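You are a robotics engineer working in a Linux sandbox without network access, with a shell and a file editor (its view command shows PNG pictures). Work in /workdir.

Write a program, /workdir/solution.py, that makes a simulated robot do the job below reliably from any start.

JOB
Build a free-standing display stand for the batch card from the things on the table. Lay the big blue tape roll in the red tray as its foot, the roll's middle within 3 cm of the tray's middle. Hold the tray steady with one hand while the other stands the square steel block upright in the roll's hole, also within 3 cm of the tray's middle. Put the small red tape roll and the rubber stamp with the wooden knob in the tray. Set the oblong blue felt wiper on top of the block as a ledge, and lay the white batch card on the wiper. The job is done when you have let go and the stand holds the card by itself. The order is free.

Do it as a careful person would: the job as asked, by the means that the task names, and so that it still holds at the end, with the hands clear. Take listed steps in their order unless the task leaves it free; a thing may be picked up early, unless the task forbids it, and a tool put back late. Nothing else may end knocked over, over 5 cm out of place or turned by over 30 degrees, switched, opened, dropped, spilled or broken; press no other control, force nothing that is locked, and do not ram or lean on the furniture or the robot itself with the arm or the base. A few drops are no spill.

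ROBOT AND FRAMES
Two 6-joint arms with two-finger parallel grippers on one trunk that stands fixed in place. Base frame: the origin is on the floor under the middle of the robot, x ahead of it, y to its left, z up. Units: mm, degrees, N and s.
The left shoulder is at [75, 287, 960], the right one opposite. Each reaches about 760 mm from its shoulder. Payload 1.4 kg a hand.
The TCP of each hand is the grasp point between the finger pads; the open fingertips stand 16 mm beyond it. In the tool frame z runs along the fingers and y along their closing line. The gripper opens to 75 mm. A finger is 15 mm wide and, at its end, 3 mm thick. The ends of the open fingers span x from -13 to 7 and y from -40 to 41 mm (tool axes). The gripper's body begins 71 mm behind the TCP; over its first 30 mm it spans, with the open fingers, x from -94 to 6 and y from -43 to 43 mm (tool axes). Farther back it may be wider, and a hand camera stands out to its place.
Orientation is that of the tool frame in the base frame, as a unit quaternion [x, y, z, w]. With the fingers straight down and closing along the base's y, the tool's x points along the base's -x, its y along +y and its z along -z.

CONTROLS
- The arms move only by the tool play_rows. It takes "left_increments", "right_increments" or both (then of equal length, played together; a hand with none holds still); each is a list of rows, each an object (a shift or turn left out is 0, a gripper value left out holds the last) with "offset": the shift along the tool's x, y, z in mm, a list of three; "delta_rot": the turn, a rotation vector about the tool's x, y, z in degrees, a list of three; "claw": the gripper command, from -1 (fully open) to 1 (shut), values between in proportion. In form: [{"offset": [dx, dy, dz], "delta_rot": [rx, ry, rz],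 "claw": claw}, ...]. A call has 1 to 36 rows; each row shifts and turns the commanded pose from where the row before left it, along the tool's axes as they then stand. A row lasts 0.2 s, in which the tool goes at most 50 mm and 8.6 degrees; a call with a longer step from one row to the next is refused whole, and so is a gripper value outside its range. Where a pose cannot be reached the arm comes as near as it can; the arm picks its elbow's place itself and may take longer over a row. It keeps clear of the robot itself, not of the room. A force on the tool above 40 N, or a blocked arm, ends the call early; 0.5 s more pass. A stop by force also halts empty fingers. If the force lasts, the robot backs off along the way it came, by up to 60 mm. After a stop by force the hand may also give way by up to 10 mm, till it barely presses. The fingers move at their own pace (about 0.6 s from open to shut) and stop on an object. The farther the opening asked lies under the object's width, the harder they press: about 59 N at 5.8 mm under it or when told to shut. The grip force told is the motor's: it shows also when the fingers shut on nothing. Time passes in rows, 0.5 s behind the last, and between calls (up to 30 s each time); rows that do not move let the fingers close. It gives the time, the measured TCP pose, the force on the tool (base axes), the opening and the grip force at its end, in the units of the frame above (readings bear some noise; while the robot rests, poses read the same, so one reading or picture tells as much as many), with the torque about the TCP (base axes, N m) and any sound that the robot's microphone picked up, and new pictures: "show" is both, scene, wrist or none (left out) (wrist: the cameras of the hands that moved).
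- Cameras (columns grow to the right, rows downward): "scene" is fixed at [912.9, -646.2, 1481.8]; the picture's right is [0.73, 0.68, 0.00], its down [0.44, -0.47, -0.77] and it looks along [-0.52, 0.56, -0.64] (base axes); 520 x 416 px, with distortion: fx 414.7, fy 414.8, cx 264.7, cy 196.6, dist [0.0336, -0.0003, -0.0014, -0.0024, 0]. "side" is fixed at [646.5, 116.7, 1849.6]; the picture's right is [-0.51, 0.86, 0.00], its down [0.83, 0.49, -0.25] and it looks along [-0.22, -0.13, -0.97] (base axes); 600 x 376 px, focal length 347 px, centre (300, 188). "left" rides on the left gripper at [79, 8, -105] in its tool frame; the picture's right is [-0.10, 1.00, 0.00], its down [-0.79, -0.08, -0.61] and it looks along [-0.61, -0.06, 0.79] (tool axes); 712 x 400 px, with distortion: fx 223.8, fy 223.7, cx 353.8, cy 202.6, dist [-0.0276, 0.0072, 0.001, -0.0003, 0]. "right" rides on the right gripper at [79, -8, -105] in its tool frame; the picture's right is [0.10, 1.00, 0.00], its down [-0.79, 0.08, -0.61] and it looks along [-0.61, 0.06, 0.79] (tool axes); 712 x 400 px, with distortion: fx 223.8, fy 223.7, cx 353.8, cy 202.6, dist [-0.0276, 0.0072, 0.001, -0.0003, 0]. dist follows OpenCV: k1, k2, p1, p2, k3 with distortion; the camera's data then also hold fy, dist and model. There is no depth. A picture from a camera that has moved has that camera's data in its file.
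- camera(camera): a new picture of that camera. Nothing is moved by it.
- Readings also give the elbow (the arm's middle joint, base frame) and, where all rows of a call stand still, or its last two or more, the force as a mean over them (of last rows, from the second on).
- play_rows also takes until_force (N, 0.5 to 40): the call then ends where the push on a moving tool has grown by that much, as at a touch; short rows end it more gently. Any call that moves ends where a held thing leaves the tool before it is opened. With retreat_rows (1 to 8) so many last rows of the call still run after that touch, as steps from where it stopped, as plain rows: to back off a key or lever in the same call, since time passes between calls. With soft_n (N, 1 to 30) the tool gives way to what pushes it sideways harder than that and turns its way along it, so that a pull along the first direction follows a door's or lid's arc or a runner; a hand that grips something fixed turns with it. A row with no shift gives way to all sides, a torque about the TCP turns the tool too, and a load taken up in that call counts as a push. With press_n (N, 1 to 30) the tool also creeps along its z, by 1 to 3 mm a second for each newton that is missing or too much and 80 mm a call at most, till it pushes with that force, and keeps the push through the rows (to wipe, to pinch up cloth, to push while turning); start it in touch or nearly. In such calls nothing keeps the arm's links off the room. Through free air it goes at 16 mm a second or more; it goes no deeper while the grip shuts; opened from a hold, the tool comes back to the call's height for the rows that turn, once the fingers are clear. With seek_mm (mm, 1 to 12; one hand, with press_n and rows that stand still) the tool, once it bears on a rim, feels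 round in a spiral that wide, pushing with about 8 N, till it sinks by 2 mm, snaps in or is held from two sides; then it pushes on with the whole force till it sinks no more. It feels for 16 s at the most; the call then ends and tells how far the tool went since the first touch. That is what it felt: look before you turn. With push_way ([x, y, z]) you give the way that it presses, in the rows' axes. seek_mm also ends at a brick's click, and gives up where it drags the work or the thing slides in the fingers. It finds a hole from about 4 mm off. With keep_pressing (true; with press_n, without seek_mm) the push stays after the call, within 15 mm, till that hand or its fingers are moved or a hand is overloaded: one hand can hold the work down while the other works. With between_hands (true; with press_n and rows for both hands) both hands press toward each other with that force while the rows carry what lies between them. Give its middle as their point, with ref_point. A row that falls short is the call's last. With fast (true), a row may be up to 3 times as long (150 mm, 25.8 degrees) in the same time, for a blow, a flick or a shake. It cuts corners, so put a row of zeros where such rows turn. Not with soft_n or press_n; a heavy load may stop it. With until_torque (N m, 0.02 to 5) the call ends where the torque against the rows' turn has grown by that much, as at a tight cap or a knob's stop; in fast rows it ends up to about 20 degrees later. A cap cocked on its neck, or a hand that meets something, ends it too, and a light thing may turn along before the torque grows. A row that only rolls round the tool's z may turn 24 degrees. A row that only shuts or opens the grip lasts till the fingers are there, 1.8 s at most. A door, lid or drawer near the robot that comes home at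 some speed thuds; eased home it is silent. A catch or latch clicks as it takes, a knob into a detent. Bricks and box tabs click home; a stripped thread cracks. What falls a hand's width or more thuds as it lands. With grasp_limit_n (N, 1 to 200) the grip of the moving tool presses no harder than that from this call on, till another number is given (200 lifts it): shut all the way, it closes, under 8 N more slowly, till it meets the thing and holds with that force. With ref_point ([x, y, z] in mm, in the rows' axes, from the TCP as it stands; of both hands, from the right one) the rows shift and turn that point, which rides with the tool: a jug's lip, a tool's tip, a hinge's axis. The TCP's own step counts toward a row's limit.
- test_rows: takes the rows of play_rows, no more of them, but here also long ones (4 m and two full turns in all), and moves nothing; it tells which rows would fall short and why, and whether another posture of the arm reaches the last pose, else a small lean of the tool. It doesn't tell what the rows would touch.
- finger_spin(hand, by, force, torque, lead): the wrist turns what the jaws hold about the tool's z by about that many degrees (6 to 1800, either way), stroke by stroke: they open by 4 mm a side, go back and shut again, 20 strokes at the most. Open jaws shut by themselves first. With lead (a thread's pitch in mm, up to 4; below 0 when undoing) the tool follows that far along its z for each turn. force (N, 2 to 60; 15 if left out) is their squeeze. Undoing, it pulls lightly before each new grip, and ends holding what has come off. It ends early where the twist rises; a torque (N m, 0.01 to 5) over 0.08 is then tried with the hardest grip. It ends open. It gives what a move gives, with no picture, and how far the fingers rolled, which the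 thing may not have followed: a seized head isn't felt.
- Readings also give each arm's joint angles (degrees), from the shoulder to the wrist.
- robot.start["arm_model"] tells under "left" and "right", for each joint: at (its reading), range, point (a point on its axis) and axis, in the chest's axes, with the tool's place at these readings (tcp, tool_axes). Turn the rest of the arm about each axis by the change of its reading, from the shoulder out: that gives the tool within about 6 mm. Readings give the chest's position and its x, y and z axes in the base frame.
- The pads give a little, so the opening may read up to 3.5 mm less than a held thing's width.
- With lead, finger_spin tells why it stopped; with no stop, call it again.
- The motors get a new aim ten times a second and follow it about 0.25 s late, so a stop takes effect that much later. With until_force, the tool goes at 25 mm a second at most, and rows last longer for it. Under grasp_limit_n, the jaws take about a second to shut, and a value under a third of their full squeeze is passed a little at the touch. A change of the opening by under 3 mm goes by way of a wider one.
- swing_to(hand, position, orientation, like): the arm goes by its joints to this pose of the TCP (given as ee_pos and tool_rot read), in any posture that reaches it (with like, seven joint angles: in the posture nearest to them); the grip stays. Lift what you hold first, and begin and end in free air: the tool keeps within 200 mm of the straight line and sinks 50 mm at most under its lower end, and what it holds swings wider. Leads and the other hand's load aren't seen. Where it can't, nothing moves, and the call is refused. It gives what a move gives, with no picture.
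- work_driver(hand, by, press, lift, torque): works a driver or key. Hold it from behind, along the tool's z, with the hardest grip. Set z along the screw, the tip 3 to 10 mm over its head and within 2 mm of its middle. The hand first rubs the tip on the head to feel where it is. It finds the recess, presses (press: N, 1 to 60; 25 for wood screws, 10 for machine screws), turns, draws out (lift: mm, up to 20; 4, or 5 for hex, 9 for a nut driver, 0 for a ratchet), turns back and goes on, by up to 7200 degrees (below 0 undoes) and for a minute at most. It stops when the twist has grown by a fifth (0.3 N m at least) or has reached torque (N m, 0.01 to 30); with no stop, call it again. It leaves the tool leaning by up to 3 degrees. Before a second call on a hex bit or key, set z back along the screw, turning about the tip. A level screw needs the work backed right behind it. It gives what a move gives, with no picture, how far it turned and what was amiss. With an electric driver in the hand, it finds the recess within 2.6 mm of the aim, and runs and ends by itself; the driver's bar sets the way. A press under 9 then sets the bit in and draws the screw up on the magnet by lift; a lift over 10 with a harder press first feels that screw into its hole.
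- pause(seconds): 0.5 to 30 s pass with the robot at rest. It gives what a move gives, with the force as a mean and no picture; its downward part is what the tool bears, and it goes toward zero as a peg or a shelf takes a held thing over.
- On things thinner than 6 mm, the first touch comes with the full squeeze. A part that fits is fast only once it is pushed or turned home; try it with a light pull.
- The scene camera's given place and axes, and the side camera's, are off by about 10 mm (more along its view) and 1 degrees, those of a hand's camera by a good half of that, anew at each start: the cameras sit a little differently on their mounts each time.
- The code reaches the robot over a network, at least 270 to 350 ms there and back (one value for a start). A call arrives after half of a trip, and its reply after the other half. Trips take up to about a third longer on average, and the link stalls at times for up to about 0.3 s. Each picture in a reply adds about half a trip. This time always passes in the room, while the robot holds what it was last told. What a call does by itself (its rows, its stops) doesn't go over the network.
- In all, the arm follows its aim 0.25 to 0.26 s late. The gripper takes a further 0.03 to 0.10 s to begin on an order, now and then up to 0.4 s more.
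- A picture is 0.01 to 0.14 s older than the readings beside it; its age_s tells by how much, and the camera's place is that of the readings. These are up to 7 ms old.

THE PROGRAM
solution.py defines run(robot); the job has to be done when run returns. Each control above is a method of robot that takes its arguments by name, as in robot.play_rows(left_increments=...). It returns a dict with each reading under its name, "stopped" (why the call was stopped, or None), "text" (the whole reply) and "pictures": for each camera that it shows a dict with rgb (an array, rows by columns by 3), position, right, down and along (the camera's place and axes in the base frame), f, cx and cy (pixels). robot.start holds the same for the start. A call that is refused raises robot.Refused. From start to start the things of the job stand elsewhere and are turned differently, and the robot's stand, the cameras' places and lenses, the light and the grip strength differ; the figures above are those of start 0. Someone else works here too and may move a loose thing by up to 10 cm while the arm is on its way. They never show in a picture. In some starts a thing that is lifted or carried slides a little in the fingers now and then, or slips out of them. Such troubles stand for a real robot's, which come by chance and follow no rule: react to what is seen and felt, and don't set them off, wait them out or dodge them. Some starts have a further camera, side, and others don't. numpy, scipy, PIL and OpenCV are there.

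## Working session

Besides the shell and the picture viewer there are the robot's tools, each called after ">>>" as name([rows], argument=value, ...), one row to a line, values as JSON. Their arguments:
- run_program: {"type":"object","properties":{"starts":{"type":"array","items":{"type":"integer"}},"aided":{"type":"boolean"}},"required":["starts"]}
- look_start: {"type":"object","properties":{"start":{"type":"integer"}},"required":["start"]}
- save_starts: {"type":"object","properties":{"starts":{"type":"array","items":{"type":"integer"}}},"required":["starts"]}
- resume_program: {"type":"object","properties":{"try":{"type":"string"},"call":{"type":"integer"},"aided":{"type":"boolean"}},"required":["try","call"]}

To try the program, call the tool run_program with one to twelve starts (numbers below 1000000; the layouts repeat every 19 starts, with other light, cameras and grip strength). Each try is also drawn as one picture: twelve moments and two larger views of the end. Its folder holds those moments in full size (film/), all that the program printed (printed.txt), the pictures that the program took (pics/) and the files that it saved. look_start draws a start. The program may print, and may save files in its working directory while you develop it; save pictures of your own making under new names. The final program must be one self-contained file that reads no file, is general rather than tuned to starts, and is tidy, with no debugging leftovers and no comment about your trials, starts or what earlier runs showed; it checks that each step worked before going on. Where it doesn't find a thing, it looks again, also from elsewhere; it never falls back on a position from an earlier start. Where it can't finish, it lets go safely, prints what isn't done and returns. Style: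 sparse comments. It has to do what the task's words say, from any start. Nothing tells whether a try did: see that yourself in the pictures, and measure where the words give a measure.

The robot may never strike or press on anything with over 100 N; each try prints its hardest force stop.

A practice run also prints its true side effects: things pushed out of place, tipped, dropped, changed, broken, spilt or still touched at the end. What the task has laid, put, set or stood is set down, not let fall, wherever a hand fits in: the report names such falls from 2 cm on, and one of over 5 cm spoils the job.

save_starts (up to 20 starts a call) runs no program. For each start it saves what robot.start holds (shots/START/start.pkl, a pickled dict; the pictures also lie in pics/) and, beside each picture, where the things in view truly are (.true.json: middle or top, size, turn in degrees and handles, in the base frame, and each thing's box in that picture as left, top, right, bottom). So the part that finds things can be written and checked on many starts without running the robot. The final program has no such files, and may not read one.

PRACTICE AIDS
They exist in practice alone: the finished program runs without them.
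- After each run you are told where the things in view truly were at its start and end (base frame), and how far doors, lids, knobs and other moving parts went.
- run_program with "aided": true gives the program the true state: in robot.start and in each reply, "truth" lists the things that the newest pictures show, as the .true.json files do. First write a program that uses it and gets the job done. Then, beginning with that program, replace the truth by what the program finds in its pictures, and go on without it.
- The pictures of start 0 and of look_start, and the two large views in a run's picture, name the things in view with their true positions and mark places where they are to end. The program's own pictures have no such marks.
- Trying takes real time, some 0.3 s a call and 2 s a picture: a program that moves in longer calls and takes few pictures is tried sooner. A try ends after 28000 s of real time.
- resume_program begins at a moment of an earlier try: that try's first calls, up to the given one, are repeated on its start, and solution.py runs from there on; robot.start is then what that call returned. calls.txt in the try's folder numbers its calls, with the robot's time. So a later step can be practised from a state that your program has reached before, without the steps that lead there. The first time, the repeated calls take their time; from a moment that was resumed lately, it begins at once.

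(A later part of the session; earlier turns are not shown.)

```bash
cd /workdir && cat src/b_vision.py
```

```text
# Pictures.

HUES = {'red': (358, 13, 0.33), 'blue': (223, 8, 0.33), 'azure': (207, 7, 0.31), 'wood': (28, 11, 0.3),
        'green': (135, 25, 0.35)}


class View:
    def __init__(self, camera, picture):
        self.camera = camera
        self.image = np.asarray(picture['rgb'], np.float32)
        self.focal = np.array([picture['f'], picture.get('fy', picture['f'])])
        self.centre = np.array([picture['cx'], picture['cy']])
        self.distortion = picture.get('dist', np.zeros(5))
        self.pose = np.eye(4)
        self.free = np.pad(np.ones(np.array(self.image.shape[:2]) - 8, np.float32), 4)
        pixels = self.image[::4, ::4].reshape(-1, 3)
        low, high = pixels.min(1), pixels.max(1)
        grey = np.vstack([pixels[(low > 50) & (high < 240) & (low > 0.55 * high)], np.ones((50, 3))])
        self.white = 255 * np.median(grey / grey.mean(1, keepdims=True), 0)
        self.maps = {}

    def project(self, points):
        x, y, z = np.moveaxis((points - self.pose[:3, 3]) @ self.pose[:3, :3], -1, 0)
        x, y = (np.where(z > 10, np.clip(v / np.maximum(z, 10), -2.5, 2.5), 2.5) for v in (x, y))
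        k1, k2, p1, p2, k3 = self.distortion
        r = x * x + y * y
        gain = 1 + r * (k1 + r * (k2 + r * k3)) + 2 * (p1 * y + p2 * x)
        return np.stack([x * gain + p2 * r, y * gain + p1 * r], -1) * self.focal + self.centre

    def trace(self, points, steps):
        """Pixels, outward normals and lengths of pieces of outline."""
        pixels = self.project(points)
        along = (self.project(points + steps * 0.01) - pixels) * 100
        length = np.minimum(norm(along, axis=1), 8) * (sample(self.free, pixels) > 0.99)
        return pixels, unit(along[:, ::-1] * [-1, 1]), length

    def cover(self, spheres):
        spheres = spheres[(spheres[:, :3] - self.pose[:3, 3]) @ self.pose[:3, 2] > 15]
        if len(spheres):
            angles = np.arange(8) * np.pi / 4
            ring = np.c_[np.cos(angles), np.sin(angles)] @ self.pose[:3, :2].T
            pixels = self.project(spheres[:, None, :3] + (spheres[:, None, 3:] + 2) * ring)
            cv2.fillConvexPoly(self.free, cv2.convexHull(pixels.reshape(-1, 2).round().astype(np.int32)), 0)

    def likeness(self, colour, rgb):
        hue, saturation, value = cv2.split(cv2.cvtColor((rgb / self.white).astype(np.float32), cv2.COLOR_RGB2HSV))
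        if colour == 'dark':
            return ramp(value, 0.36, 0.26)
        if colour == 'white':
            return ramp(value, 0.5, 0.7) * ramp(saturation, 0.36, 0.26)
        middle, width, least = HUES[colour]
        off = np.abs((hue - middle + 180) % 360 - 180)
        return ramp(off, 1.6 * width, width) * ramp(saturation, least - 0.08, least + 0.08) * ramp(value, 0.06, 0.14)

    def map(self, colour, blur=0):
        """How much each pixel looks like the colour; for steel, the direction of its edge (angle doubled)."""
        if (colour, blur) not in self.maps:
            if blur:
                result = cv2.GaussianBlur(self.map(colour), (0, 0), blur)
            elif colour == 'steel':
                smooth = cv2.GaussianBlur(self.image, (0, 0), 0.7)
                gx, gy = (cv2.Sobel(smooth, -1, *order, scale=1 / 8) for order in ((1, 0), (0, 1)))
                xx, yy, xy = (cv2.GaussianBlur(g.mean(2), (0, 0), 0.8) for g in (gx * gx, gy * gy, gx * gy))
                floor = 4 + 0.25 * cv2.GaussianBlur(xx + yy, (0, 0), 2.5)
                result = np.dstack([xx - yy, 2 * xy]) / (xx + yy + floor)[..., None]
            else:
                result = self.likeness(colour, self.image)
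            self.maps[colour, blur] = result
        return self.maps[colour, blur]

    def support(self, colour, pixels, normals, blur=0):
        """How much the picture looks like such a thing's outline there, up to 1."""
        step = normals * (1.5 + blur)
        if colour in HUES:
            return sample(self.map(colour, blur), pixels - step) - sample(self.map(colour, blur), pixels + step)
        field = sample(self.map('steel', blur), pixels)
        x, y = np.moveaxis(normals, -1, 0)
        along = field[..., 0] * (x * x - y * y) + field[..., 1] * 2 * x * y
        askew = np.abs(field[..., 1] * (x * x - y * y) - field[..., 0] * 2 * x * y)
        edge = np.maximum(along - 0.5 * askew, -0.25) * (1.35 + 0.3 * blur)
        return edge if colour == 'steel' else edge * sample(self.map(colour, blur), pixels - 1.5 * step)

    def nearest_edges(self, colour, pixels, normals, reach):
        """How far along each normal the outline lies, and where there is one."""
        offsets = np.arange(-reach - 3, reach + 3.1, 0.5)
        line = pixels[:, None] + normals[:, None] * offsets[:, None]
        sideways = (normals[:, ::-1] * [-1, 1])[:, None]
        spread = (-1, 0, 1) if colour in HUES else (-2.4, -1.2, 0, 1.2, 2.4)
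        profile = np.mean([sample(self.image, line + k * sideways) for k in spread], 0)
        change = norm(profile[:, 7:-5] - profile[:, 5:-7], axis=2)
        score = np.sqrt(change)
        if colour != 'steel':
            like = self.likeness(colour, profile)
            inside, outside = like[:, :-12] + like[:, 2:-10], like[:, 12:] + like[:, 10:-2]
            score *= np.maximum(inside - outside, 0) if colour in HUES else inside / 2
        peak = (change[:, 1:-1] >= change[:, 2:]) & (change[:, 1:-1] > change[:, :-2])
        score, offsets = score[:, 1:-1] * peak, offsets[7:-7]
        row, best = np.arange(len(score)), (score * np.exp(-0.5 * (offsets / reach)**2)).argmax(1)
        a, b, c = (change[row, best + k] for k in range(3))
        return offsets[best] + np.clip(0.25 * (c - a) / (np.abs(2 * b - a - c) + 1e-6), -0.3, 0.3), score[row, best] > 2


def ramp(values, zero, one):
    return np.clip((values - zero) / (one - zero), 0, 1)


def sample(image, pixels):
    flat = pixels.reshape(-1, 2).astype(np.float32)
    table = np.pad(flat, ((0, 256 - len(flat) % 256), (0, 0))).reshape(-1, 256, 2)
    values = cv2.remap(image, table, None, cv2.INTER_LINEAR, borderMode=cv2.BORDER_REPLICATE)
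    return values.reshape((-1,) + image.shape[2:])[:len(flat)].reshape(pixels.shape[:-1] + image.shape[2:])


class Fit:
    """A shape's outline laid on a picture, starting from a pose with a known spread."""

    def __init__(self, world, view, name, frame, spread):
        self.world, self.view, self.name, self.frame = world, view, name, frame
        self.colour = SHAPES[name].colour
        self.spread = spread + np.diag(MODEL_ERROR**2)
        self.twist = np.zeros(6)
        self.quality = self.surprise = 0.0
        self.in_view = self.outline()
        if self.in_view:
            self.refine(self.search())

    def outline(self):
        frame = nudged(self.frame, self.twist)
        points, self.pixels, self.normals, self.length, self.share = self.world.outline(self.view, self.name, frame)
        if len(points) < 10 or self.length.sum() < 20 or self.share < 0.15:
            return False
        levers = points - frame[:3, 3]
        moves = [np.cross(axis, levers) * DEG for axis in np.eye(3)] + list(np.eye(3))
        self.flow = np.stack([self.view.project(points + 0.01 * move) - self.pixels for move in moves], -1) * 100
        self.slopes = np.einsum('ni,nij->nj', self.normals, self.flow)
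        return True

    def search(self):
        root = np.linalg.cholesky(self.spread)
        play = np.sqrt(((self.slopes @ root)**2).sum(1).mean())
        draws = np.random.default_rng(0).normal(size=(1500, 6)) * np.linspace(0, 1, 1500)[:, None]**0.25
        scale, best = 1.5, np.zeros(6)
        while scale * play > 2.5:
            tries = best + scale * draws
            few = slice(None, None, 1 + len(self.pixels) // 70)
            pixels = self.pixels[few] + np.tensordot(tries @ root.T - self.twist, self.flow[few], (1, 2))
            support = self.view.support(self.colour, pixels, self.normals[few], min(int(scale * play / 7), 5))
            best = tries[np.argmax(np.average(support, 1, self.length[few]) - 0.003 * (tries**2).sum(1))]
            self.twist = root @ best
            if not self.outline():
                break
            scale *= 0.4
        return play

    def refine(self, play):
        stiffness = inv(self.spread)
        for reach in (10, 6, 4, 3, 3) if play > 6 and self.colour in HUES else (4, 3, 3):
            if not self.outline():
                return
            offsets, found = self.view.nearest_edges(self.colour, self.pixels, self.normals, reach)
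            aims = offsets + self.slopes @ self.twist
            trust = found * self.length / (2 + self.length.sum() / 150)
            for tolerance in (reach / 2, reach / 3, reach / 4):
                weights = trust / (1 + ((aims - self.slopes @ self.twist) / tolerance)**2)**2
                # Blur and glare may swell or shrink the whole outline.
                weighted = (self.slopes - weights @ self.slopes / (weights.sum() + 10)).T * weights
                self.information, self.evidence = weighted @ self.slopes, weighted @ aims
                self.twist = solve(stiffness + self.information, self.evidence)
        close = found & (np.abs(aims - self.slopes @ self.twist) < 1 + 0.5 * np.abs(self.flow[..., 3:]).max((1, 2)))
        support = self.view.support(self.colour, self.pixels + self.normals * offsets[:, None], self.normals)
        self.quality = np.average(close * ramp(support, 0.1, 0.4), weights=self.length)
        self.surprise = self.twist @ stiffness @ self.twist


# What is known of the room.

MODEL_ERROR = np.array([0.2, 0.2, 0.2, 0.5, 0.5, 0.5])
ON_TABLE = np.array([0, 0, 1, 1, 1, 0])
IN_HAND = np.array([0.6, 1, 0.6, 0.6, 0.3, 0.6])
JOINT_PLAY = np.array([0.25, 0.2, 0.25, 0.35, 0.35, 0.35])
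BENCH = (330, 800, -680, 600)


class World:
    """A Kalman filter over the things' poses and the errors of the cameras and arms."""

    def __init__(self, start):
        self.value, self.parent, self.slot = {}, {}, {}
        self.covariance = np.zeros((0, 0))
        self.joints = {hand: read_joints(start, hand) for hand in SIDE}
        self.gap = {hand: start[hand + '_finger_gap'] for hand in SIDE}
        self.load = dict.fromkeys(SIDE, 0.0)
        self.views, self.seen, self.missed = [], set(), set()
        for hand in SIDE:
            self.add_arm(hand)
            mount = inv(read_pose(start, hand)) @ camera_pose(start['pictures'][hand])
            self.put(hand + ' camera', mount, [0.35, 0.35, 0.35, 5, 3, 5], hand)
            self.put(hand + ' fingers', np.eye(4), np.zeros(6), hand)

    def add_arm(self, hand):
        self.put(hand + ' base', shift(300, 300 * SIDE[hand], 960), [0.3, 0.3, 0.3, 8, 8, 8])
        self.put(hand + ' offsets', np.zeros(6), [0.6, 1, 1.7, 3, 1.5, 2.3])
        self.put(hand + ' play', np.zeros(6), JOINT_PLAY)
        self.put(hand + ' give', np.zeros(6), np.full(6, 0.15))
        self.put(hand, np.eye(4), [0.2, 0.2, 0.2, 5, 5, 5], hand + ' wrist')
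        # The joints' offsets turn the hand much more than they shift it.
        frames = links(hand, [0, 30, 80, 50, 0, 0])
        mix = np.eye(len(self.covariance))
        mix[self.slot[hand + ' base'], self.slot[hand + ' offsets']][3:] = -joint_twists(frames, frames[-1][:3, 3]).T[3:]
        self.covariance = mix @ self.covariance @ mix.T

    def put(self, name, value, sigma, parent=None):
        if name not in self.slot:
            self.slot[name] = slice(len(self.covariance), len(self.covariance) + 6)
            self.covariance = np.pad(self.covariance, (0, 6))
        self.value[name], self.parent[name] = value, parent
        self.covariance[self.slot[name]] = self.covariance[:, self.slot[name]] = 0
        self.loosen(name, sigma)
        self.frames = {}

    def loosen(self, name, sigma):
        self.covariance[self.slot[name], self.slot[name]] += np.diag(np.square(sigma))

    def freedom(self, name):
        return IN_HAND if self.parent[name] in SIDE else ON_TABLE * [1, 1, len(SHAPES[name].yaws) > 1, 1, 1, 1]

    def solids(self):
        return [name for name in SHAPES if name in self.value and SHAPES[name].parts]

    def distance(self, points, names):
        nearest = np.full(points.shape[:-1], 999.0)
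        for name in names:
            local = apply(inv(self.frame(name)), points)
            for part in SHAPES[name].parts:
                nearest = np.minimum(nearest, part.distance(local))
        return nearest

    def joint_errors(self, hand, q):
        give = self.value[hand + ' give'] * sag(hand, q) * self.load[hand] if self.load[hand] else 0
        return self.value[hand + ' offsets'] + self.value[hand + ' play'] + give

    def base(self, hand):
        return self.value[hand + ' base'] @ shift(-300, -300 * SIDE[hand], -960)

    def links(self, hand, q):
        """Where the links and the tool truly are when the joints read q."""
        frames = [self.base(hand) @ frame for frame in links(hand, q + self.joint_errors(hand, q))]
        return frames[:6] + [frames[6] @ self.value[hand]]

    def joints_for(self, hand, tool):
        q = joints_for(hand, inv(self.base(hand)) @ tool @ inv(self.value[hand]))
        return q - self.joint_errors(hand, q)

    def spheres(self, hand, frames=None, gap=None):
        frames = frames or self.links(hand, self.joints[hand])
        return [placed(frames[link], group) for link, group in arm_pieces(hand, gap or self.gap[hand])]

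    def frame(self, name):
        if name is None:
            return np.eye(4)
        if name not in self.frames:
            self.frames[name] = (self.links(name, self.joints[name])[6] if name in SIDE
                                 else self.frame(self.parent[name]) @ self.value[name])
        return self.frames[name]

    def jacobian(self, name, point):
        """How a frame turns, and shifts at the point, with each number of the state."""
        result = np.zeros((6, len(self.covariance)))
        while name:
            frame = self.frame(name)
            axes = frame[:3, :3] @ self.value[name][:3, :3].T
            result[:, self.slot[name]] = np.block([[axes, 0 * axes],
                                                   [np.cross(axes.T, point - frame[:3, 3]).T * DEG, axes]])
            if name in SIDE:
                twists = joint_twists(self.links(name, self.joints[name]), point).T
                result[:, self.slot[name + ' offsets']] = result[:, self.slot[name + ' play']] = twists
                result[:, self.slot[name + ' give']] = twists * sag(name, self.joints[name]) * self.load[name]
            name = name + ' base' if name in SIDE else self.parent[name]
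        return result

    def sense(self, reply):
        for hand in SIDE:
            q, play = read_joints(reply, hand), hand + ' play'
            kept = np.exp(-np.abs(q - self.joints[hand]).max() / 25)
            self.value[play] = self.value[play] * kept
            self.covariance[self.slot[play]] *= kept
            self.covariance[:, self.slot[play]] *= kept
            self.loosen(play, JOINT_PLAY * np.sqrt(1 - kept**2))
            self.joints[hand], self.gap[hand] = q, reply[hand + '_finger_gap']
        self.frames = {}

    def outline(self, view, name, frame):
        shape, eye = SHAPES[name], view.pose[None, :3, 3]
        _, points, steps, rim = shape.outline(apply(inv(frame), eye))
        points, sizes = apply(frame, points), norm(steps, axis=1)
        pixels, normals, length = view.trace(points, steps @ frame[:3, :3].T)
        shown = length > 0
        behind = points + unit(points - eye) * 300 * rim[:, None]
        for other in {name, *self.solids()} if shape.parts and shown.any() else ():
            back = inv(frame if other == name else self.frame(other))
            ends = apply(back, behind if SHAPES[other].colour == shape.colour else points)
            for part in SHAPES[other].parts[:1 if other == name == 'machine' else None]:
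                if part.coloured or other != name:
                    shown &= ~part.hides(apply(back, eye)[0], ends)
        return points[shown], pixels[shown], normals[shown], length[shown], sizes[shown].sum() / (sizes.sum() + 1e-9)

    def observe(self, view, name):
        camera, frame = view.camera + ' camera', self.frame(name)
        view.pose = self.frame(camera)
        relative = self.jacobian(name, frame[:3, 3]) - self.jacobian(camera, frame[:3, 3])
        fit = Fit(self, view, name, frame, relative @ self.covariance @ relative.T)
        if not fit.in_view:
            return
        if name in THINGS and (fit.quality < 0.7 or fit.surprise > 20):
            sigma = 12 * self.freedom(name)
            slack = relative[:, self.slot[name]] * sigma
            moved = Fit(self, view, name, frame, fit.spread + slack @ slack.T)
            clear = moved.share > 0.35 and moved.length.sum() > (60 if fit.colour in HUES else 200)
            better = moved.quality > fit.quality + (0.2 if fit.surprise < 20 else -0.05)
            if clear and better and moved.quality > 0.65 and moved.surprise < 20:
                self.loosen(name, sigma)
                fit = moved
        if fit.quality > 0.5 and fit.surprise < 30:
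            self.absorb(relative, fit)
            view.pose = self.frame(camera)
            self.seen.add((name, view.camera))
        elif fit.share > 0.5:
            self.missed.add(name)
        return fit

    def absorb(self, relative, fit):
        cross = self.covariance @ relative.T
        gain = cross @ inv(np.eye(6) + fit.information @ (relative @ cross + np.diag(MODEL_ERROR**2)))
        change = gain @ fit.evidence
        self.covariance -= gain @ fit.information @ cross.T
        self.covariance = (self.covariance + self.covariance.T) / 2
        for name, value in self.value.items():
            step = change[self.slot[name]]
            self.value[name] = value + step if value.ndim == 1 else nudged(value, step)
        self.frames = {}

    def look(self, pictures):
        self.seen, self.missed = set(), set()
        self.views = [View(camera, picture) for camera, picture in pictures.items()]
        known = [name for name in THINGS if name in self.value]
        for name in known:
            self.loosen(name, self.freedom(name) * (1 if self.parent[name] in SIDE else 0.3))
        for view in self.views:
            if view.camera + ' camera' not in self.value:
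                self.put(view.camera + ' camera', camera_pose(pictures[view.camera]), [0.7, 0.7, 0.7, 9, 9, 10])
            if self.gap.get(view.camera, 0) > 74:
                self.observe(view, view.camera + ' fingers')
            view.pose = self.frame(view.camera + ' camera')
            for hand in SIDE:
                for group in self.spheres(hand)[:3 if hand == view.camera else None]:
                    view.cover(group)
            for name in known:
                self.observe(view, name)

    def candidates(self, name, views, rest, region):
        """The poses in the region at which the views look most like the thing."""
        shape = SHAPES[name]
        x, y = grid(np.arange(*region[:2], 5.0), np.arange(*region[2:], 5.0))
        spots = np.c_[x, y, 0 * x]
        middle = apply(rest, np.array([[0, 0, shape.height / 2]]))
        spots = spots[self.distance(spots + middle, set(self.solids()) - {name}) > 8]
        if shape.colour != 'steel':
            probes = shape.edges[::len(shape.edges) // 16, :3]
            like = sum(weight * sample(v.map(shape.colour, 1) * v.free,
                                       v.project(apply(rest, probes * [size, size, 1]) + spots[:, None])).mean(1)
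                       for v in views for size, weight in ((0.7, 1), (1.8, -0.8 * (shape.colour in HUES))))
            spots = spots[np.argsort(-like)[:1500 if shape.colour in HUES else 8000]]
        scores = np.zeros((len(shape.yaws), len(spots)))
        for view in views:
            near = np.nonzero(np.abs(view.project(spots + rest[:3, 3]) / view.centre - 1).max(1) < 1.2)[0]
            for k, yaw in enumerate(shape.yaws):
                frame = turn(z=yaw) @ rest
                which, points, steps, _ = shape.outline(apply(inv(frame), view.pose[:3, 3] - spots[near]), 3)
                pixels, normals, length = view.trace(apply(frame, points) + spots[near][which], steps @ frame[:3, :3].T)
                support = view.support(shape.colour, pixels, normals, 1)
                scores[k, near] += (np.bincount(which, support * length, len(near))
                                    / (np.bincount(which, length, len(near)) + 15))
        best, found = scores.max(0), []
        for _ in range(6):
            i = best.argmax()
            found.append(shift(*spots[i]) @ turn(z=shape.yaws[scores[:, i].argmax()]) @ rest)
            best[norm(spots - spots[i], axis=1) < 20] = -np.inf
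        return found

    def find(self, name, views, rests, region=BENCH):
        doubt = 6 if self.solids() else 18
        spread = np.diag(np.square([0.5, 0.5, 5 * (len(SHAPES[name].yaws) > 1), doubt, doubt, doubt / 2]))
        results = []
        for frame in (f for rest in rests for f in self.candidates(name, views, rest, region)):
            fits = [fit for fit in (Fit(self, view, name, frame, spread) for view in views) if fit.in_view]
            votes = [(fit.quality - 0.45) * fit.share * min(fit.length.sum() / 100, 2)**0.5 for fit in fits]
            if fits:
                results.append((sum(votes), nudged(frame, fits[np.argmax(votes)].twist * ON_TABLE)))
        results.sort(key=lambda r: -r[0])
        self.results = results
        if not results or results[0][0] < 0.15:
            return False
        self.put(name, results[0][1], np.zeros(6))
        self.loosen(name, 10 * self.freedom(name))
        for view in self.views:
            self.observe(view, name)
        return True


def camera_pose(picture):
    frame = shift(*picture['position'])
    frame[:3, :3] = Rotation.from_matrix(np.array([picture[k] for k in ('right', 'down', 'along')]).T).as_matrix()
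    return frame
```

```bash
cd /workdir && cat src/c_arm.py src/d_plan.py
```

```text
# Moving an arm.

FRICTION = np.array([0.15, 0.55, 0.5, 0.4, 0.3, 0.35])
OPEN = 75.0


class Trouble(Exception):
    """A step did not go as planned."""


class Arm:
    """Steers one arm by its joints, leading them by their friction and by their sag under a load."""

    def __init__(self, robot, world, hand):
        self.robot, self.world, self.hand = robot, world, hand
        self.command = read_pose(robot.start, hand)
        self.aim = joints_for(hand, self.command)
        self.friction, self.heading, self.bias = FRICTION.copy(), np.zeros(6), np.zeros(6)
        self.held = None

    def send(self, rows, show='none', **options):
        for first in range(0, len(rows), 36):
            reply = self.robot.play_rows(**{self.hand + '_increments': rows[first:first + 36]}, **options,
                                         show=show if first + 36 >= len(rows) else 'none')
            self.world.sense(reply)
            if reply['stopped']:
                self.restart(reply)
                raise Trouble(f"the {self.hand} arm stopped: {reply['stopped']}")
        if show != 'none':
            self.world.look(reply['pictures'])

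    def restart(self, reply):
        """After a stop the commanded pose is unknown, so command a known one."""
        self.heading, self.bias = np.zeros(6), np.zeros(6)
        if self.world.gap[self.hand] < 1:
            self.world.load[self.hand] = 0.0
        self.aim = self.world.joints[self.hand]
        self.command = self.command_for(self.aim, self.world.load[self.hand])
        try:
            self.world.sense(self.robot.swing_to(
                hand=self.hand, position=self.command[:3, 3].tolist(), like=list(reply[self.hand + '_joint angles']),
                orientation=Rotation.from_matrix(self.command[:3, :3]).as_quat().tolist()))
        except self.robot.Refused:
            self.command = read_pose(reply, self.hand)

    def command_for(self, q, load):
        q = q + self.heading * self.friction + self.bias - load * sag(self.hand, q)
        return links(self.hand, np.clip(q, JOINT_LOW - [0, 0, 3, 0, 0, 0], JOINT_HIGH))[6]

    def follow(self, path, load=None, gap=None, touching=False, show='none'):
        before = self.world.load[self.hand]
        load = before if load is None else load
        rows = []
        for k, q in enumerate(path):
            travel = q - self.aim
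            self.heading = np.clip(self.heading + travel / 0.12, -1, 1)
            self.bias *= 1 - 1 / (len(path) - k) if load < before else np.exp(-np.abs(travel) / (60 if load > 5 else 8))
            target = self.command_for(q, before + (load - before) * (k + 1) / len(path))
            offset, rotation = step_between(self.command, target)
            count = int(max(norm(offset) / 48, norm(rotation) / 8.4)) + 1
            for _ in range(count):
                rows.append({'offset': (offset / count).tolist(), 'delta_rot': (rotation / count).tolist()})
                self.command = self.command @ pose(np.r_[rotation, offset] / count)
            self.aim = q
        if gap is not None:
            rows[0]['claw'] = 1 - 2 * gap / OPEN
        self.world.load[self.hand] = load
        self.send(rows + [{}] * (4 if load > 5 or gap else 1), show)
        if not touching:
            lag = self.aim - self.world.joints[self.hand]
            friction = np.clip(self.friction + 0.3 * lag * self.heading, 0, 3 * FRICTION)
            self.bias += lag - (friction - self.friction) * self.heading
            self.friction, self.aim = friction, self.world.joints[self.hand]

    def through(self, corners, speed=35, **options):
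        """Goes smoothly through joint positions, at so many mm a row."""
        corners = np.vstack([self.aim, corners])
        tools = links(self.hand, corners)[6]
        distance, angle = apart(tools[:-1], tools[1:])
        marks = np.r_[0, np.cumsum(np.maximum(distance, 6 * angle) + 1e-6)]
        count = int(1.5 * marks[-1] / speed) + 3
        eased = marks[-1] * (1 - np.cos(np.linspace(0, np.pi, count + 1)[1:])) / 2
        self.follow(np.array([np.interp(eased, marks, joint) for joint in corners.T]).T, **options)

    def move(self, tool, speed=15, **options):
        """Goes straight to a true pose of the tool."""
        now = self.world.links(self.hand, self.aim)[6]
        offset, rotation = step_between(now, tool)
        corners = self.world.joints_for(self.hand, now @ pose(np.linspace(0, np.r_[rotation, offset], 6)[1:]))
        self.through(np.clip(corners, JOINT_LOW, JOINT_HIGH), speed, **options)

    def bear(self, load):
        count = int(abs(load - self.world.load[self.hand])) + 1
        self.follow([self.aim] * count, load=load, touching=True)

    def set_gap(self, gap, force=200):
        self.send([{'claw': 1 - 2 * gap / OPEN}, {}, {}], grasp_limit_n=force)


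# Choosing grips, places and ways.

class Handling:
    def __init__(self, support, level, width, opening, weight, force=200):
        self.support, self.level, self.width = support, level, width
        self.opening, self.weight, self.force = opening, weight, force


HANDLING = {
    'blue roll': Handling('tray', TRAY_FLOOR, (14, 27), 48, 1.0),
    'block': Handling('tray', TRAY_FLOOR, (36, 43), OPEN, 11.2),
    'red roll': Handling('tray', TRAY_FLOOR, (57, 65), OPEN, 0.4, 30),
    'stamp': Handling('tray', TRAY_FLOOR, (26, 35), OPEN, 0.5, 30),
    'wiper': Handling('block', 91, (19, 28), 60, 0.6),
    'card': Handling('wiper', 42, (0.6, 5), 27, 0.1, 15),
    'tray': Handling(None, 0, (0.6, 9), 36, 0, 30),
}
STEPS = ('blue roll', 'block', 'red roll', 'stamp', 'wiper', 'card')
TILTS = np.r_[-10, 0, 10, 20:60:5]
IMPOSSIBLE = 100


def pinch(x, y, z, yaw, tilt, bite):
    """Fingers closing level on a point, which lies `bite` beyond the TCP."""
    return shift(x, y, z) @ turn(z=yaw) @ turn(y=180 - tilt) @ shift(z=-bite)


def grips(name):
    """Tool poses in the thing's frame before and after shutting, their cost, and the thing's equal turns."""
    if name == 'card':
        side, slant, dip, roll = grid([-1, 1], np.arange(-50, 51, 10), [15, 19, 24], [-90, 90])
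        corner = turn(z=180 + 31 * side) @ shift(66 - np.abs(slant) / 8, 0, 0.8) @ turn(z=180 + slant)
        return (shift(z=2) @ corner @ turn(y=90 + dip) @ turn(z=roll), corner @ turn(y=90) @ turn(z=roll),
                (slant / 50)**2 + (dip - 15) / 10, [0, 180])
    side, tilt = grid([-1, 1] if name == 'blue roll' else [0], TILTS)
    height, bite, period = {'blue roll': (19.5, 3, 10), 'red roll': (14.5, 8, 10), 'stamp': (62, 2, 10),
                            'wiper': (32, 4, 180), 'block': (70, 0, 90)}[name]
    tools = pinch(0, 47 * side, height, 0, tilt, bite)
    return tools, tools, ((tilt - 20) / 40)**2, np.arange(0, 360, period)


def tray_grips():
    spots = [(x, 98 * s, 0) for s in (-1, 1) for x in range(-120, 121, 30)]
    spots += [(163 * s, y, 90) for s in (-1, 1) for y in range(-60, 61, 30)]
    spot, flip, tilt = grid(np.arange(len(spots)), [0, 180], TILTS)
    x, y, yaw = np.array(spots)[spot].T
    return pinch(x, y, 38, yaw + flip, tilt, 4), ((tilt - 20) / 40)**2


def backed(tool, distance, name):
    """The tool drawn back from a grip: along the fingers, and upward unless they lie around the card."""
    result = tool.copy()
    result[..., :3, 3] += distance * unit([0, 0, name != 'card'] - tool[..., :3, 2])
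    return result


def penalty(share):
    """The cost of having only this share of the wanted margin."""
    return 4 * np.clip(1 - share, 0, 5)**2 + 30 * np.clip(0.3 - share, 0, 2)


class Planner:
    def __init__(self, world, hand, other_joints=()):
        self.world, self.hand = world, hand
        other = OTHER[hand]
        self.other = np.vstack([group[::2] for q in (world.joints[other], *other_joints)
                                for group in world.spheres(other, world.links(other, q))])

    def strain(self, tools):
        q = self.world.joints_for(self.hand, tools)
        margin = np.minimum(q - JOINT_LOW, JOINT_HIGH - q) / [20, 20, 20, 10, 20, 15]
        return ((3 * np.maximum(1 - margin, 0)**2 + IMPOSSIBLE * (margin < 0)).sum(-1)
                + 0.5 * (q[..., 4] / 90)**2 + 0.3 * (q[..., 5] / 90)**2)

    def crowding(self, q, gap, target=None, room=1.0):
        """The cost of what the arm, and what it holds, come near at these joint positions."""
        world, frames = self.world, self.world.links(self.hand, q)
        groups = world.spheres(self.hand, frames, gap)
        fingers, body = np.concatenate(groups[:2], -2), np.concatenate(groups[2:-1], -2)
        held = [name for name in world.solids() if world.parent[name] == self.hand]
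        names = set(world.solids()) - set(held)
        checks = [(fingers, names - {target}, 10, 7), (body, names, 18, 0)]
        checks += [(placed(shift(z=12 * (room == 1)) @ frames[6] @ world.value[name], SHAPES[name].spheres), names, 10, 0)
                   for name in held]
        cost = 0
        for spheres, obstacles, margin, allowance in checks:
            centres, radii = spheres[..., :3], spheres[..., 3]
            cost += penalty((world.distance(centres, obstacles) - radii).min(-1) / (margin * room))
            cost += penalty((centres[..., 2] - radii - TABLE + allowance).min(-1) / (margin * room))
            few = spheres[..., ::3 if spheres is not body else 1, :]
            gaps = (cdist(few[..., :3].reshape(-1, 3), self.other[:, :3]) - self.other[:, 3]).min(1)
            cost += penalty((gaps.reshape(few.shape[:-1]) - few[..., 3]).min(-1) / 60)
        return cost

    def access(self, tools, name):
        return sum(weight * self.crowding(self.world.joints_for(self.hand, backed(tools, distance, name)),
                                          HANDLING[name].opening, name)
                   for distance, weight in ((0, 1), (25, 0.6), (60, 0.4)))

    def reach(self, tools, name):
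        return self.strain(tools) + self.strain(shift(z=40) @ tools) + self.strain(backed(tools, 50, name)) / 2

    def best(self, tools, cost, name):
        """The number and the cost of the best of these tool poses."""
        bound = cost + self.reach(tools, name)
        order = np.argsort(bound)[:6000]
        choice, least = order[0], IMPOSSIBLE
        for batch in np.array_split(order, len(order) // 300 + 1):
            if bound[batch[0]] < least:
                total = bound[batch] + self.access(tools[batch], name)
                if total.min() < least:
                    choice, least = batch[total.argmin()], total.min()
        return choice, least

    def places(self, name):
        """Where the thing may end, in its support's frame, and the cost of each place."""
        world, handling = self.world, HANDLING[name]
        spots, cost = np.zeros((1, 3)), np.zeros(1)
        if name == 'blue roll':
            spots = np.stack(grid([-8, 0, 8], [-8, 0, 8], [0]), 1)
            cost = norm(spots, axis=1) / 6
        elif name == 'block':
            spots = (inv(world.frame('tray')) @ world.frame('blue roll'))[None, :3, 3]
        elif handling.support == 'tray':
            spots = np.stack(grid(np.arange(-120, 121, 12), np.arange(-52, 53, 13), [15]), 1)
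            room = world.distance(apply(world.frame('tray'), spots), set(world.solids()) - {name}) - 34
            keep = np.argsort(-room)[:50]
            spots, cost = spots[keep], penalty(room[keep] / 14)
        spot, yaw = grid(np.arange(len(spots)), np.arange(0, 360, 10 if len(spots) > 9 else 5))
        return shift(spots[spot, 0], spots[spot, 1], handling.level) @ turn(z=yaw), cost[spot]

    def transfer(self, name):
        """The best grip for taking the thing and setting it down: cost, tool before and after shutting, at the end."""
        before, after, cost, turns = grips(name)
        turns = turn(z=np.array(turns))
        tools = self.world.frame(name) @ turns @ before[:, None]
        cost = cost[:, None] + self.reach(tools, name)
        within = cost < IMPOSSIBLE
        if within.any():
            cost[within] += self.access(tools[within], name)
        turns, cost = turns[cost.argmin(1)], cost.min(1)
        places, place_cost = self.places(name)
        ends = (self.world.frame(HANDLING[name].support) @ places @ after[:, None]).reshape(-1, 4, 4)
        choice, least = self.best(ends, (cost[:, None] + place_cost).ravel(), name)
        grip = choice // len(places)
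        return least, turns[grip] @ before[grip], turns[grip] @ after[grip], ends[choice]

    def place(self, name):
        places, cost = self.places(name)
        tools = self.world.frame(HANDLING[name].support) @ places @ inv(self.world.value[name])
        choice, least = self.best(tools, cost, name)
        if least >= IMPOSSIBLE:
            raise Trouble(f'no way to set the {name} down')
        return places[choice]

    def route(self, start, tool, gap):
        """Joint positions that lead to a tool pose, rising and drawing in as far as the things between need."""
        end = np.clip(self.world.joints_for(self.hand, tool), JOINT_LOW, JOINT_HIGH)
        rises = [a * np.array([0, -1, 0, 1, 0, 0]) + b * np.array([0, -0.8, 1, -0.2, 0, 0])
                 for a, b in ((0, 0), (4, 0), (8, 0), (13, 0), (19, 0), (26, 0), (2, 15), (10, 15), (16, 30))]
        routes = np.clip([[start, start + a, end + b, end] for a in rises for b in rises], JOINT_LOW, JOINT_HIGH - 2)
        paths = np.concatenate([np.linspace(routes[:, k], routes[:, k + 1], count, axis=1)
                                for k, count in enumerate((4, 20, 4))], 1)
        lengths = norm(np.diff(links(self.hand, paths)[6][..., :3, 3], axis=1), axis=2)
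        crowding = self.crowding(paths, gap, room=2.5)
        cost = (lengths * (1 + crowding[:, 1:] + crowding[:, :-1])).sum(1) + 100 * crowding.max(1)
        return np.vstack([routes[cost.argmin(), 1:3], end])
```

```bash
cd /workdir && cat src/e_job.py dev/suffix.py dev/dbg.py dev/load.py dev/sh.py dev/t2.py
```

```text
# The job.

PARK = (250, 400, 1020, 0, 0)
SURVEY = ((400, 170, 1000, -15, 5), (460, 330, 985, 0, 10), (400, 470, 990, 5, 5))


def station(hand, x, y, z, yaw, tilt):
    return pinch(x, y * SIDE[hand], z, yaw * SIDE[hand], tilt, 0)


class Job:
    def __init__(self, robot):
        self.robot = robot
        self.world = World(robot.start)
        self.arms = {hand: Arm(robot, self.world, hand) for hand in SIDE}
        self.fixed_cameras = [camera for camera in robot.start['pictures'] if camera not in SIDE]

    def look(self, *cameras):
        self.world.look({camera: self.robot.camera(camera=camera)['pictures'][camera] for camera in cameras})

    def travel(self, hand, tool, gap=None, show='none'):
        arm = self.arms[hand]
        route = Planner(self.world, hand).route(arm.aim, tool, gap)
        arm.through(route, 22 if arm.held else 40, gap=gap, show=show)

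    def park(self, hand):
        if apart(self.world.frame(hand), station(hand, *PARK))[0] > 60:
            self.travel(hand, station(hand, *PARK))

    def rests(self, name):
        return [shift(z=TABLE + 30 * (name == 'card'))]

    def survey(self):
        world = self.world
        world.look(self.robot.start['pictures'])
        views = [view for view in world.views if view.camera not in SIDE]
        for name in THINGS[:5]:
            world.find(name, views, self.rests(name))
        for hand in SIDE:
            for spot in SURVEY:
                self.arms[hand].through(world.joints_for(hand, station(hand, *spot)), 40, show='wrist')
                views += world.views
            self.arms[hand].through(world.joints_for(hand, station(hand, *PARK)), 40)
        for name in THINGS:
            if name not in world.value and not world.find(name, views, self.rests(name)):
                raise Trouble(f'the {name} was not found')
        world.put('tub', shift(z=-30), np.zeros(6), 'card')

    def sees(self, name):
        return any(seen == name for seen, _ in self.world.seen)

    def refind(self, name):
        world = self.world
        x, y, z = world.frame(name)[:3, 3]
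        self.look(*self.fixed_cameras, *SIDE)
        if not self.sees(name):
            world.find(name, world.views, [shift(z=z)], (x - 150, x + 150, y - 150, y + 150))

    def close_in(self, hand, name, target, tolerance, watcher=None):
        """Moves and looks until the tool is at target(), which goes with the named thing."""
        for _ in range(4):
            aimed = target()
            self.arms[hand].move(aimed, show='wrist')
            seen = self.sees(name)
            if watcher:
                self.look(watcher)
            if not seen and not self.sees(name):
                raise Trouble(f'the {name} is not seen where it was')
            distance, angle = apart(self.world.frame(hand), target())
            if distance < tolerance and angle < tolerance:
                return
            if apart(aimed, target())[0] > 15:
                raise Trouble(f'the {name} has moved')
        if distance > 2 * tolerance:
            raise Trouble(f'the {hand} hand does not get to the {name}')

    def grasp(self, hand, name, grip):
        world, arm, handling = self.world, self.arms[hand], HANDLING[name]
        planned = world.frame(name) @ grip
        self.travel(hand, backed(planned, 70, name), handling.opening, 'both')
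        if not self.sees(name):
            self.refind(name)
        distance, angle = apart(planned, world.frame(name) @ grip)
        if distance > 12 or angle > 8:
            raise Trouble(f'the {name} has moved')
        try:
            for distance, tolerance in ((32, 4), (0, 2.5)):
                self.close_in(hand, name, lambda: backed(world.frame(name) @ grip, distance, name), tolerance)
            arm.set_gap(0, handling.force)
            if not handling.width[0] < world.gap[hand] < handling.width[1]:
                arm.set_gap(handling.opening)
                raise Trouble(f'the fingers missed the {name}')
        except Trouble:
            arm.move(backed(world.frame(hand), 70, name))
            self.refind(name)
            raise

    def pick(self, hand, name, before, after):
        world, arm = self.world, self.arms[hand]
        self.grasp(hand, name, before)
        if world.parent['tub'] == name:
            world.put('tub', world.frame('tub'), np.zeros(6))
        world.put(name, inv(after), 3 * IN_HAND, hand)
        arm.held = name
        arm.bear(HANDLING[name].weight)
        arm.move(shift(z=35) @ world.links(hand, arm.aim)[6], 10, show='wrist')

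    def set_down(self, hand, name):
        world, arm, handling = self.world, self.arms[hand], HANDLING[name]
        watcher = OTHER[hand] if name == 'card' else None
        guide = 'blue roll' if name == 'block' else handling.support
        place = Planner(world, hand).place(name)

        def above(height):
            return shift(z=height) @ world.frame(handling.support) @ place @ inv(world.value[name])

        self.travel(hand, above(45), show='both')
        for height, tolerance in ((33, 3), (7, 2)):
            self.close_in(hand, guide, lambda: above(height), tolerance, watcher)
        arm.move(above(-1), 5, touching=True)
        arm.bear(0.0)
        arm.set_gap(handling.opening)
        arm.held = None
        world.put(name, place, np.zeros(6), handling.support)
        world.loosen(name, 3 * world.freedom(name))
        arm.move(backed(world.links(hand, arm.aim)[6], 65, name), 12, show='both')
        if watcher:
            self.look(watcher)

    def hold_tray(self, hand, busy):
        tools, cost = tray_grips()
        choice, least = Planner(self.world, hand, busy).best(self.world.frame('tray') @ tools, cost, 'tray')
        if least >= IMPOSSIBLE:
            raise Trouble('no way to hold the tray')
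        self.grasp(hand, 'tray', tools[choice])
        self.arms[hand].held = 'tray'
        self.world.loosen('tray', [0, 0, 1, 2, 2, 0])

    def release_tray(self, hand):
        arm = self.arms[hand]
        arm.set_gap(HANDLING['tray'].opening)
        arm.held = None
        arm.move(backed(self.world.frame(hand), 65, 'tray'))

    def watch(self, hand, name, busy):
        yaw, tilt, distance = grid(np.arange(-90, 91, 10), [45, 55, 65], [120, 150])
        tools = pinch(*self.world.frame(name)[:3, 3] + [0, 0, 40], yaw, tilt, distance) @ shift(-26)
        choice, _ = Planner(self.world, hand, busy).best(tools, np.abs(tilt - 65) / 10 + distance / 60, name)
        self.travel(hand, tools[choice], OPEN, 'wrist')

    def transfer(self, name):
        world = self.world
        hand = 'left' if world.frame(name)[1, 3] > world.frame('tray')[1, 3] else 'right'
        other = OTHER[hand]
        if not self.arms[other].held:
            self.park(other)
        cost, before, after, end = Planner(world, hand).transfer(name)
        if cost >= IMPOSSIBLE:
            raise Trouble(f'no way to take the {name}')
        busy = world.joints_for(hand, np.array([world.frame(name) @ before, end, shift(z=60) @ end]))
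        if name == 'block' and not self.arms[other].held:
            self.park(hand)
            self.hold_tray(other, busy)
        if name == 'card':
            self.park(hand)
            self.watch(other, 'wiper', busy)
        self.pick(hand, name, before, after)
        self.set_down(hand, name)
        if name == 'block':
            self.release_tray(other)

    def run(self):
        self.survey()
        for name in STEPS:
            for _ in range(3):
                try:
                    self.transfer(name)
                    break
                except Trouble as trouble:
                    print(trouble)
                    if any(arm.held in STEPS for arm in self.arms.values()):
                        return
            else:
                return
        for hand in SIDE:
            self.park(hand)


def run(robot):
    Job(robot).run()


# ---- development logging
import pickle, time, copy, traceback, builtins, os
_T={}; _REC=[]; _N=[0]
def note(*a):
    with open('log.txt','a') as f: builtins.print(*a,file=f)
def print(*a): note('PRINT',*a); builtins.print(*a)
class _Rob:
    def __init__(s,r): s.r=r; s.start=r.start; s.Refused=r.Refused; s.n=0; s.tr(r.start)
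    def tr(s,r):
        if r.get('truth'): _T.clear(); _T.update({t['name']:t for t in r['truth']})
    def __getattr__(s,k):
        def f(**kw):
            s.n+=1
            try: r=getattr(s.r,k)(**kw)
            except s.Refused as e: note('REFUSED',k,e); raise
            s.tr(r); hs=[h for h in SIDE if h+'_increments' in kw]
            odd=[l for l in r['text'].split('\n') if not l.startswith(('time','left_','right_','chest','left joints allow','right joints allow'))]
            for h in hs:
                a=_J.arms[h]; q=read_joints(r,h)
                note('#%d t%.1f %s %d rows'%(s.n,r['time'],h,len(kw[h+'_increments'])),'pos',np.array(r[h+'_ee_pos']).round(),'q',q.round(),'lag',(a.aim-q).round(2).tolist(),'mm',links(h,q)[6][:3,3]-links(h,a.aim)[6][:3,3],'F',np.array(r[h+'_force']).round(),'gap',r[h+'_finger_gap'])
                _REC.append(dict(n=s.n,h=h,q=q,aim=a.aim.copy(),cmd=joints_for(h,a.command),head=a.heading.copy(),load=_J.world.load[h],held=a.held,fr=a.friction.copy(),bias=a.bias.copy()))
            if (odd and k!='camera') or r.get('stopped'): note('  ODD #%d'%s.n,k,r.get('stopped'),odd)
            return r
        return f
_obs=World.observe; _look=World.look; _find=World.find; _Q=[]
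def _o(w,v,m):
    f=_obs(w,v,m)
    if f: _Q.append('%s:%s %.2f/%d/%d%s'%(v.camera[:2],m[:5],f.quality,f.length.sum(),f.surprise,'' if (m,v.camera) in w.seen else '!'))
    return f
def _l(w,pics):
    _Q.clear(); _N[0]+=1; os.makedirs('looks',exist_ok=True)
    st={k:copy.deepcopy(v) for k,v in w.__dict__.items() if k not in('views','results')}
    pickle.dump(dict(state=st,pics={c:dict(p,rgb=cv2.imencode('.png',p['rgb'])[1]) for c,p in pics.items()},truth=dict(_T)),open('look%03d.pkl'%_N[0],'wb'))
    _look(w,pics); note('  L%d'%_N[0],' '.join(_Q))
    if _T: note('     err',fmt(errs(w,_T.values())))
    for v in w.views: cv2.imwrite('L%03d_%s.jpg'%(_N[0],v.camera),overlay(w,v))
def _f(w,m,*a,**k):
    t=time.process_time(); r=_find(w,m,*a,**k); note('FIND',m,bool(r),[(round(s,2),f[:3,3].round().tolist()) for s,f in w.results[:4]],'%.1fs'%(time.process_time()-t)); return r
World.observe=_o; World.look=_l; World.find=_f
def _wrap(cls,k,show=None):
    g=getattr(cls,k)
    def f(s,*a,**kw):
        t=time.process_time()
        if not show: note('>>',k,[x for x in a if isinstance(x,(str,int,float))])
        r=g(s,*a,**kw)
        if show: note('  ..',k,show(s,a,r),'%.1fs'%(time.process_time()-t))
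        return r
    setattr(cls,k,f)
for _k in [k for k,v in vars(Job).items() if callable(v) and k not in('__init__','look','travel','sees','rests','close_in','in_place','holds','unfinished')]: _wrap(Job,_k)
_wrap(Job,'close_in',lambda s,a,r:np.r_[step_between(a[2](),s.world.frame(a[0]))])
_wrap(Planner,'best',lambda s,a,r:(a[2],round(r[1],1),'tilt %.0f'%np.degrees(np.arccos(-a[0][r[0]][2,2])),s.world.joints_for(s.hand,a[0][r[0]]).round().tolist()))
_wrap(Planner,'route',lambda s,a,r:((r[0]-a[0])[1:3].round().tolist(),(r[1]-r[2])[1:3].round().tolist()))
def run(robot):
    global _J
    _J=Job(_Rob(robot))
    try: _J.run()
    except Exception: note(traceback.format_exc()); raise
    finally:
        pickle.dump(_REC,open('rec.pkl','wb')); note('END cpu',time.process_time())
        for h in SIDE: note(h,'offsets',_J.world.value[h+' offsets'],'give',_J.world.value[h+' give'].round(2).tolist(),'fr',_J.arms[h].friction.round(2).tolist())
NAMES={'reject tray':'tray','masking tape':'blue roll','insulating tape':'red roll','felt wiper':'wiper','rubber stamp':'stamp','height gauge block':'block','batch card':'card','thermal paste tub':'tub'}
np.set_printoptions(precision=1,suppress=True,linewidth=220)
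def overlay(w,v,z=1):
    im=cv2.resize(np.ascontiguousarray(v.image[:,:,::-1]).astype(np.uint8),None,fx=z,fy=z,interpolation=cv2.INTER_CUBIC)
    cs,_=cv2.findContours((cv2.resize(v.free,None,fx=z,fy=z)<.5).astype(np.uint8),cv2.RETR_LIST,cv2.CHAIN_APPROX_SIMPLE); cv2.drawContours(im,cs,-1,(120,60,120),1)
    for m in list(THINGS)+[v.camera+' fingers']:
        if m in w.value:
            for p in w.outline(v,m,w.frame(m))[1]: cv2.circle(im,tuple(int(round((a+.5)*z-.5)) for a in p),1 if z>1 or v.camera in SIDE else 0,(0,255,0) if (m,v.camera) in w.seen else (0,255,255),-1)
    return im
def errs(w,truth):
    o={}
    for t in truth:
        m=NAMES.get(t['name'])
        if m in w.value:
            F=w.frame(m); c=apply(F,np.array([[0,0,SHAPES[m].height/2]]))[0]; per={'block':90}.get(m,180)
            dy=(np.degrees(np.arctan2(F[1,0],F[0,0]))-t.get('yaw',0)+per/2)%per-per/2 if len(SHAPES[m].yaws)>1 else 0
            o[m]=np.r_[c-t['centre'],dy]
    return o
def fmt(o): return ' '.join('%s(%.0f,%.0f,%.0f|%.0f)'%(m[:5],*e) for m,e in o.items())
import sys,glob,pickle,time
sys.path.insert(0,'/workdir'); sys.path.insert(0,'/workdir/dev')
for _f in sorted(glob.glob('/workdir/src/*.py'))+['/workdir/dev/dbg.py']: exec(compile(open(_f).read(),_f,'exec'))
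from sheet import sheet,lab
import tr
import sys,glob,cv2; sys.path.insert(0,'dev')
from sheet import *
d=glob.glob('runs/'+sys.argv[1])[0]; fs=[]
for a in sys.argv[2:]:
    n,_,c=a.partition(':'); fs+=sorted(glob.glob(f'{d}/L{int(n):03d}_{c}*.jpg'))
sheet([lab(cv2.imread(f),f.split('/')[-1][:-4]) for f in fs],2 if len(fs)<7 else 3)
exec(open('/workdir/dev/load.py').read())
def tw(s):
    st=tr.start(s); w=World(st)
    for t in tr.truth(s).values():
        m=NAMES.get(t['name'])
        if m: w.put(m,shift(*t['centre'][:2],t['foot_top_z'][0])@turn(z=t['yaw']),np.zeros(6))
    w.put('machine',shift(*w.frame('tub')[:3,3]+[250,-675,0]),np.zeros(6))
    for h in SIDE: w.joints[h]=joints_for(h,station(h,*PARK))
    return w
tilt=lambda T:np.degrees(np.arccos(-T[2,2]))
if __name__=='__main__':
  for s in map(int,sys.argv[1:]):
    w=tw(s); print(s)
    for m in STEPS:
        t0=time.time(); h='left' if w.frame(m)[1,3]>w.frame('tray')[1,3] else 'right'
        P=Planner(w,h); c,b,a,e=P.transfer(m); T=w.frame(m)@b
        print('  %-9s %5.1f'%(m,c),'tilt %2.0f'%tilt(T),w.joints_for(h,T).round(),'r%.1f a%.1f'%(P.reach(T,m),P.access(T,m)),'->',w.joints_for(h,e).round(),'r%.1f a%.1f'%(P.reach(e,m),P.access(e,m)),(inv(w.frame('tray'))@e@inv(a))[:2,3].round(),'%.1fs'%(time.time()-t0))
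        if m=='block':
            tools,cost=tray_grips(); i,c=Planner(w,OTHER[h],w.joints_for(h,np.array([T,e,shift(z=60)@e]))).best(w.frame('tray')@tools,cost,'tray')
            print('  hold      %5.1f'%c,'tilt %2.0f'%tilt(tools[i]),w.joints_for(OTHER[h],w.frame('tray')@tools[i]).round(),tools[i][:2,3].round())
        w.put(m,e@inv(a),np.zeros(6))
```

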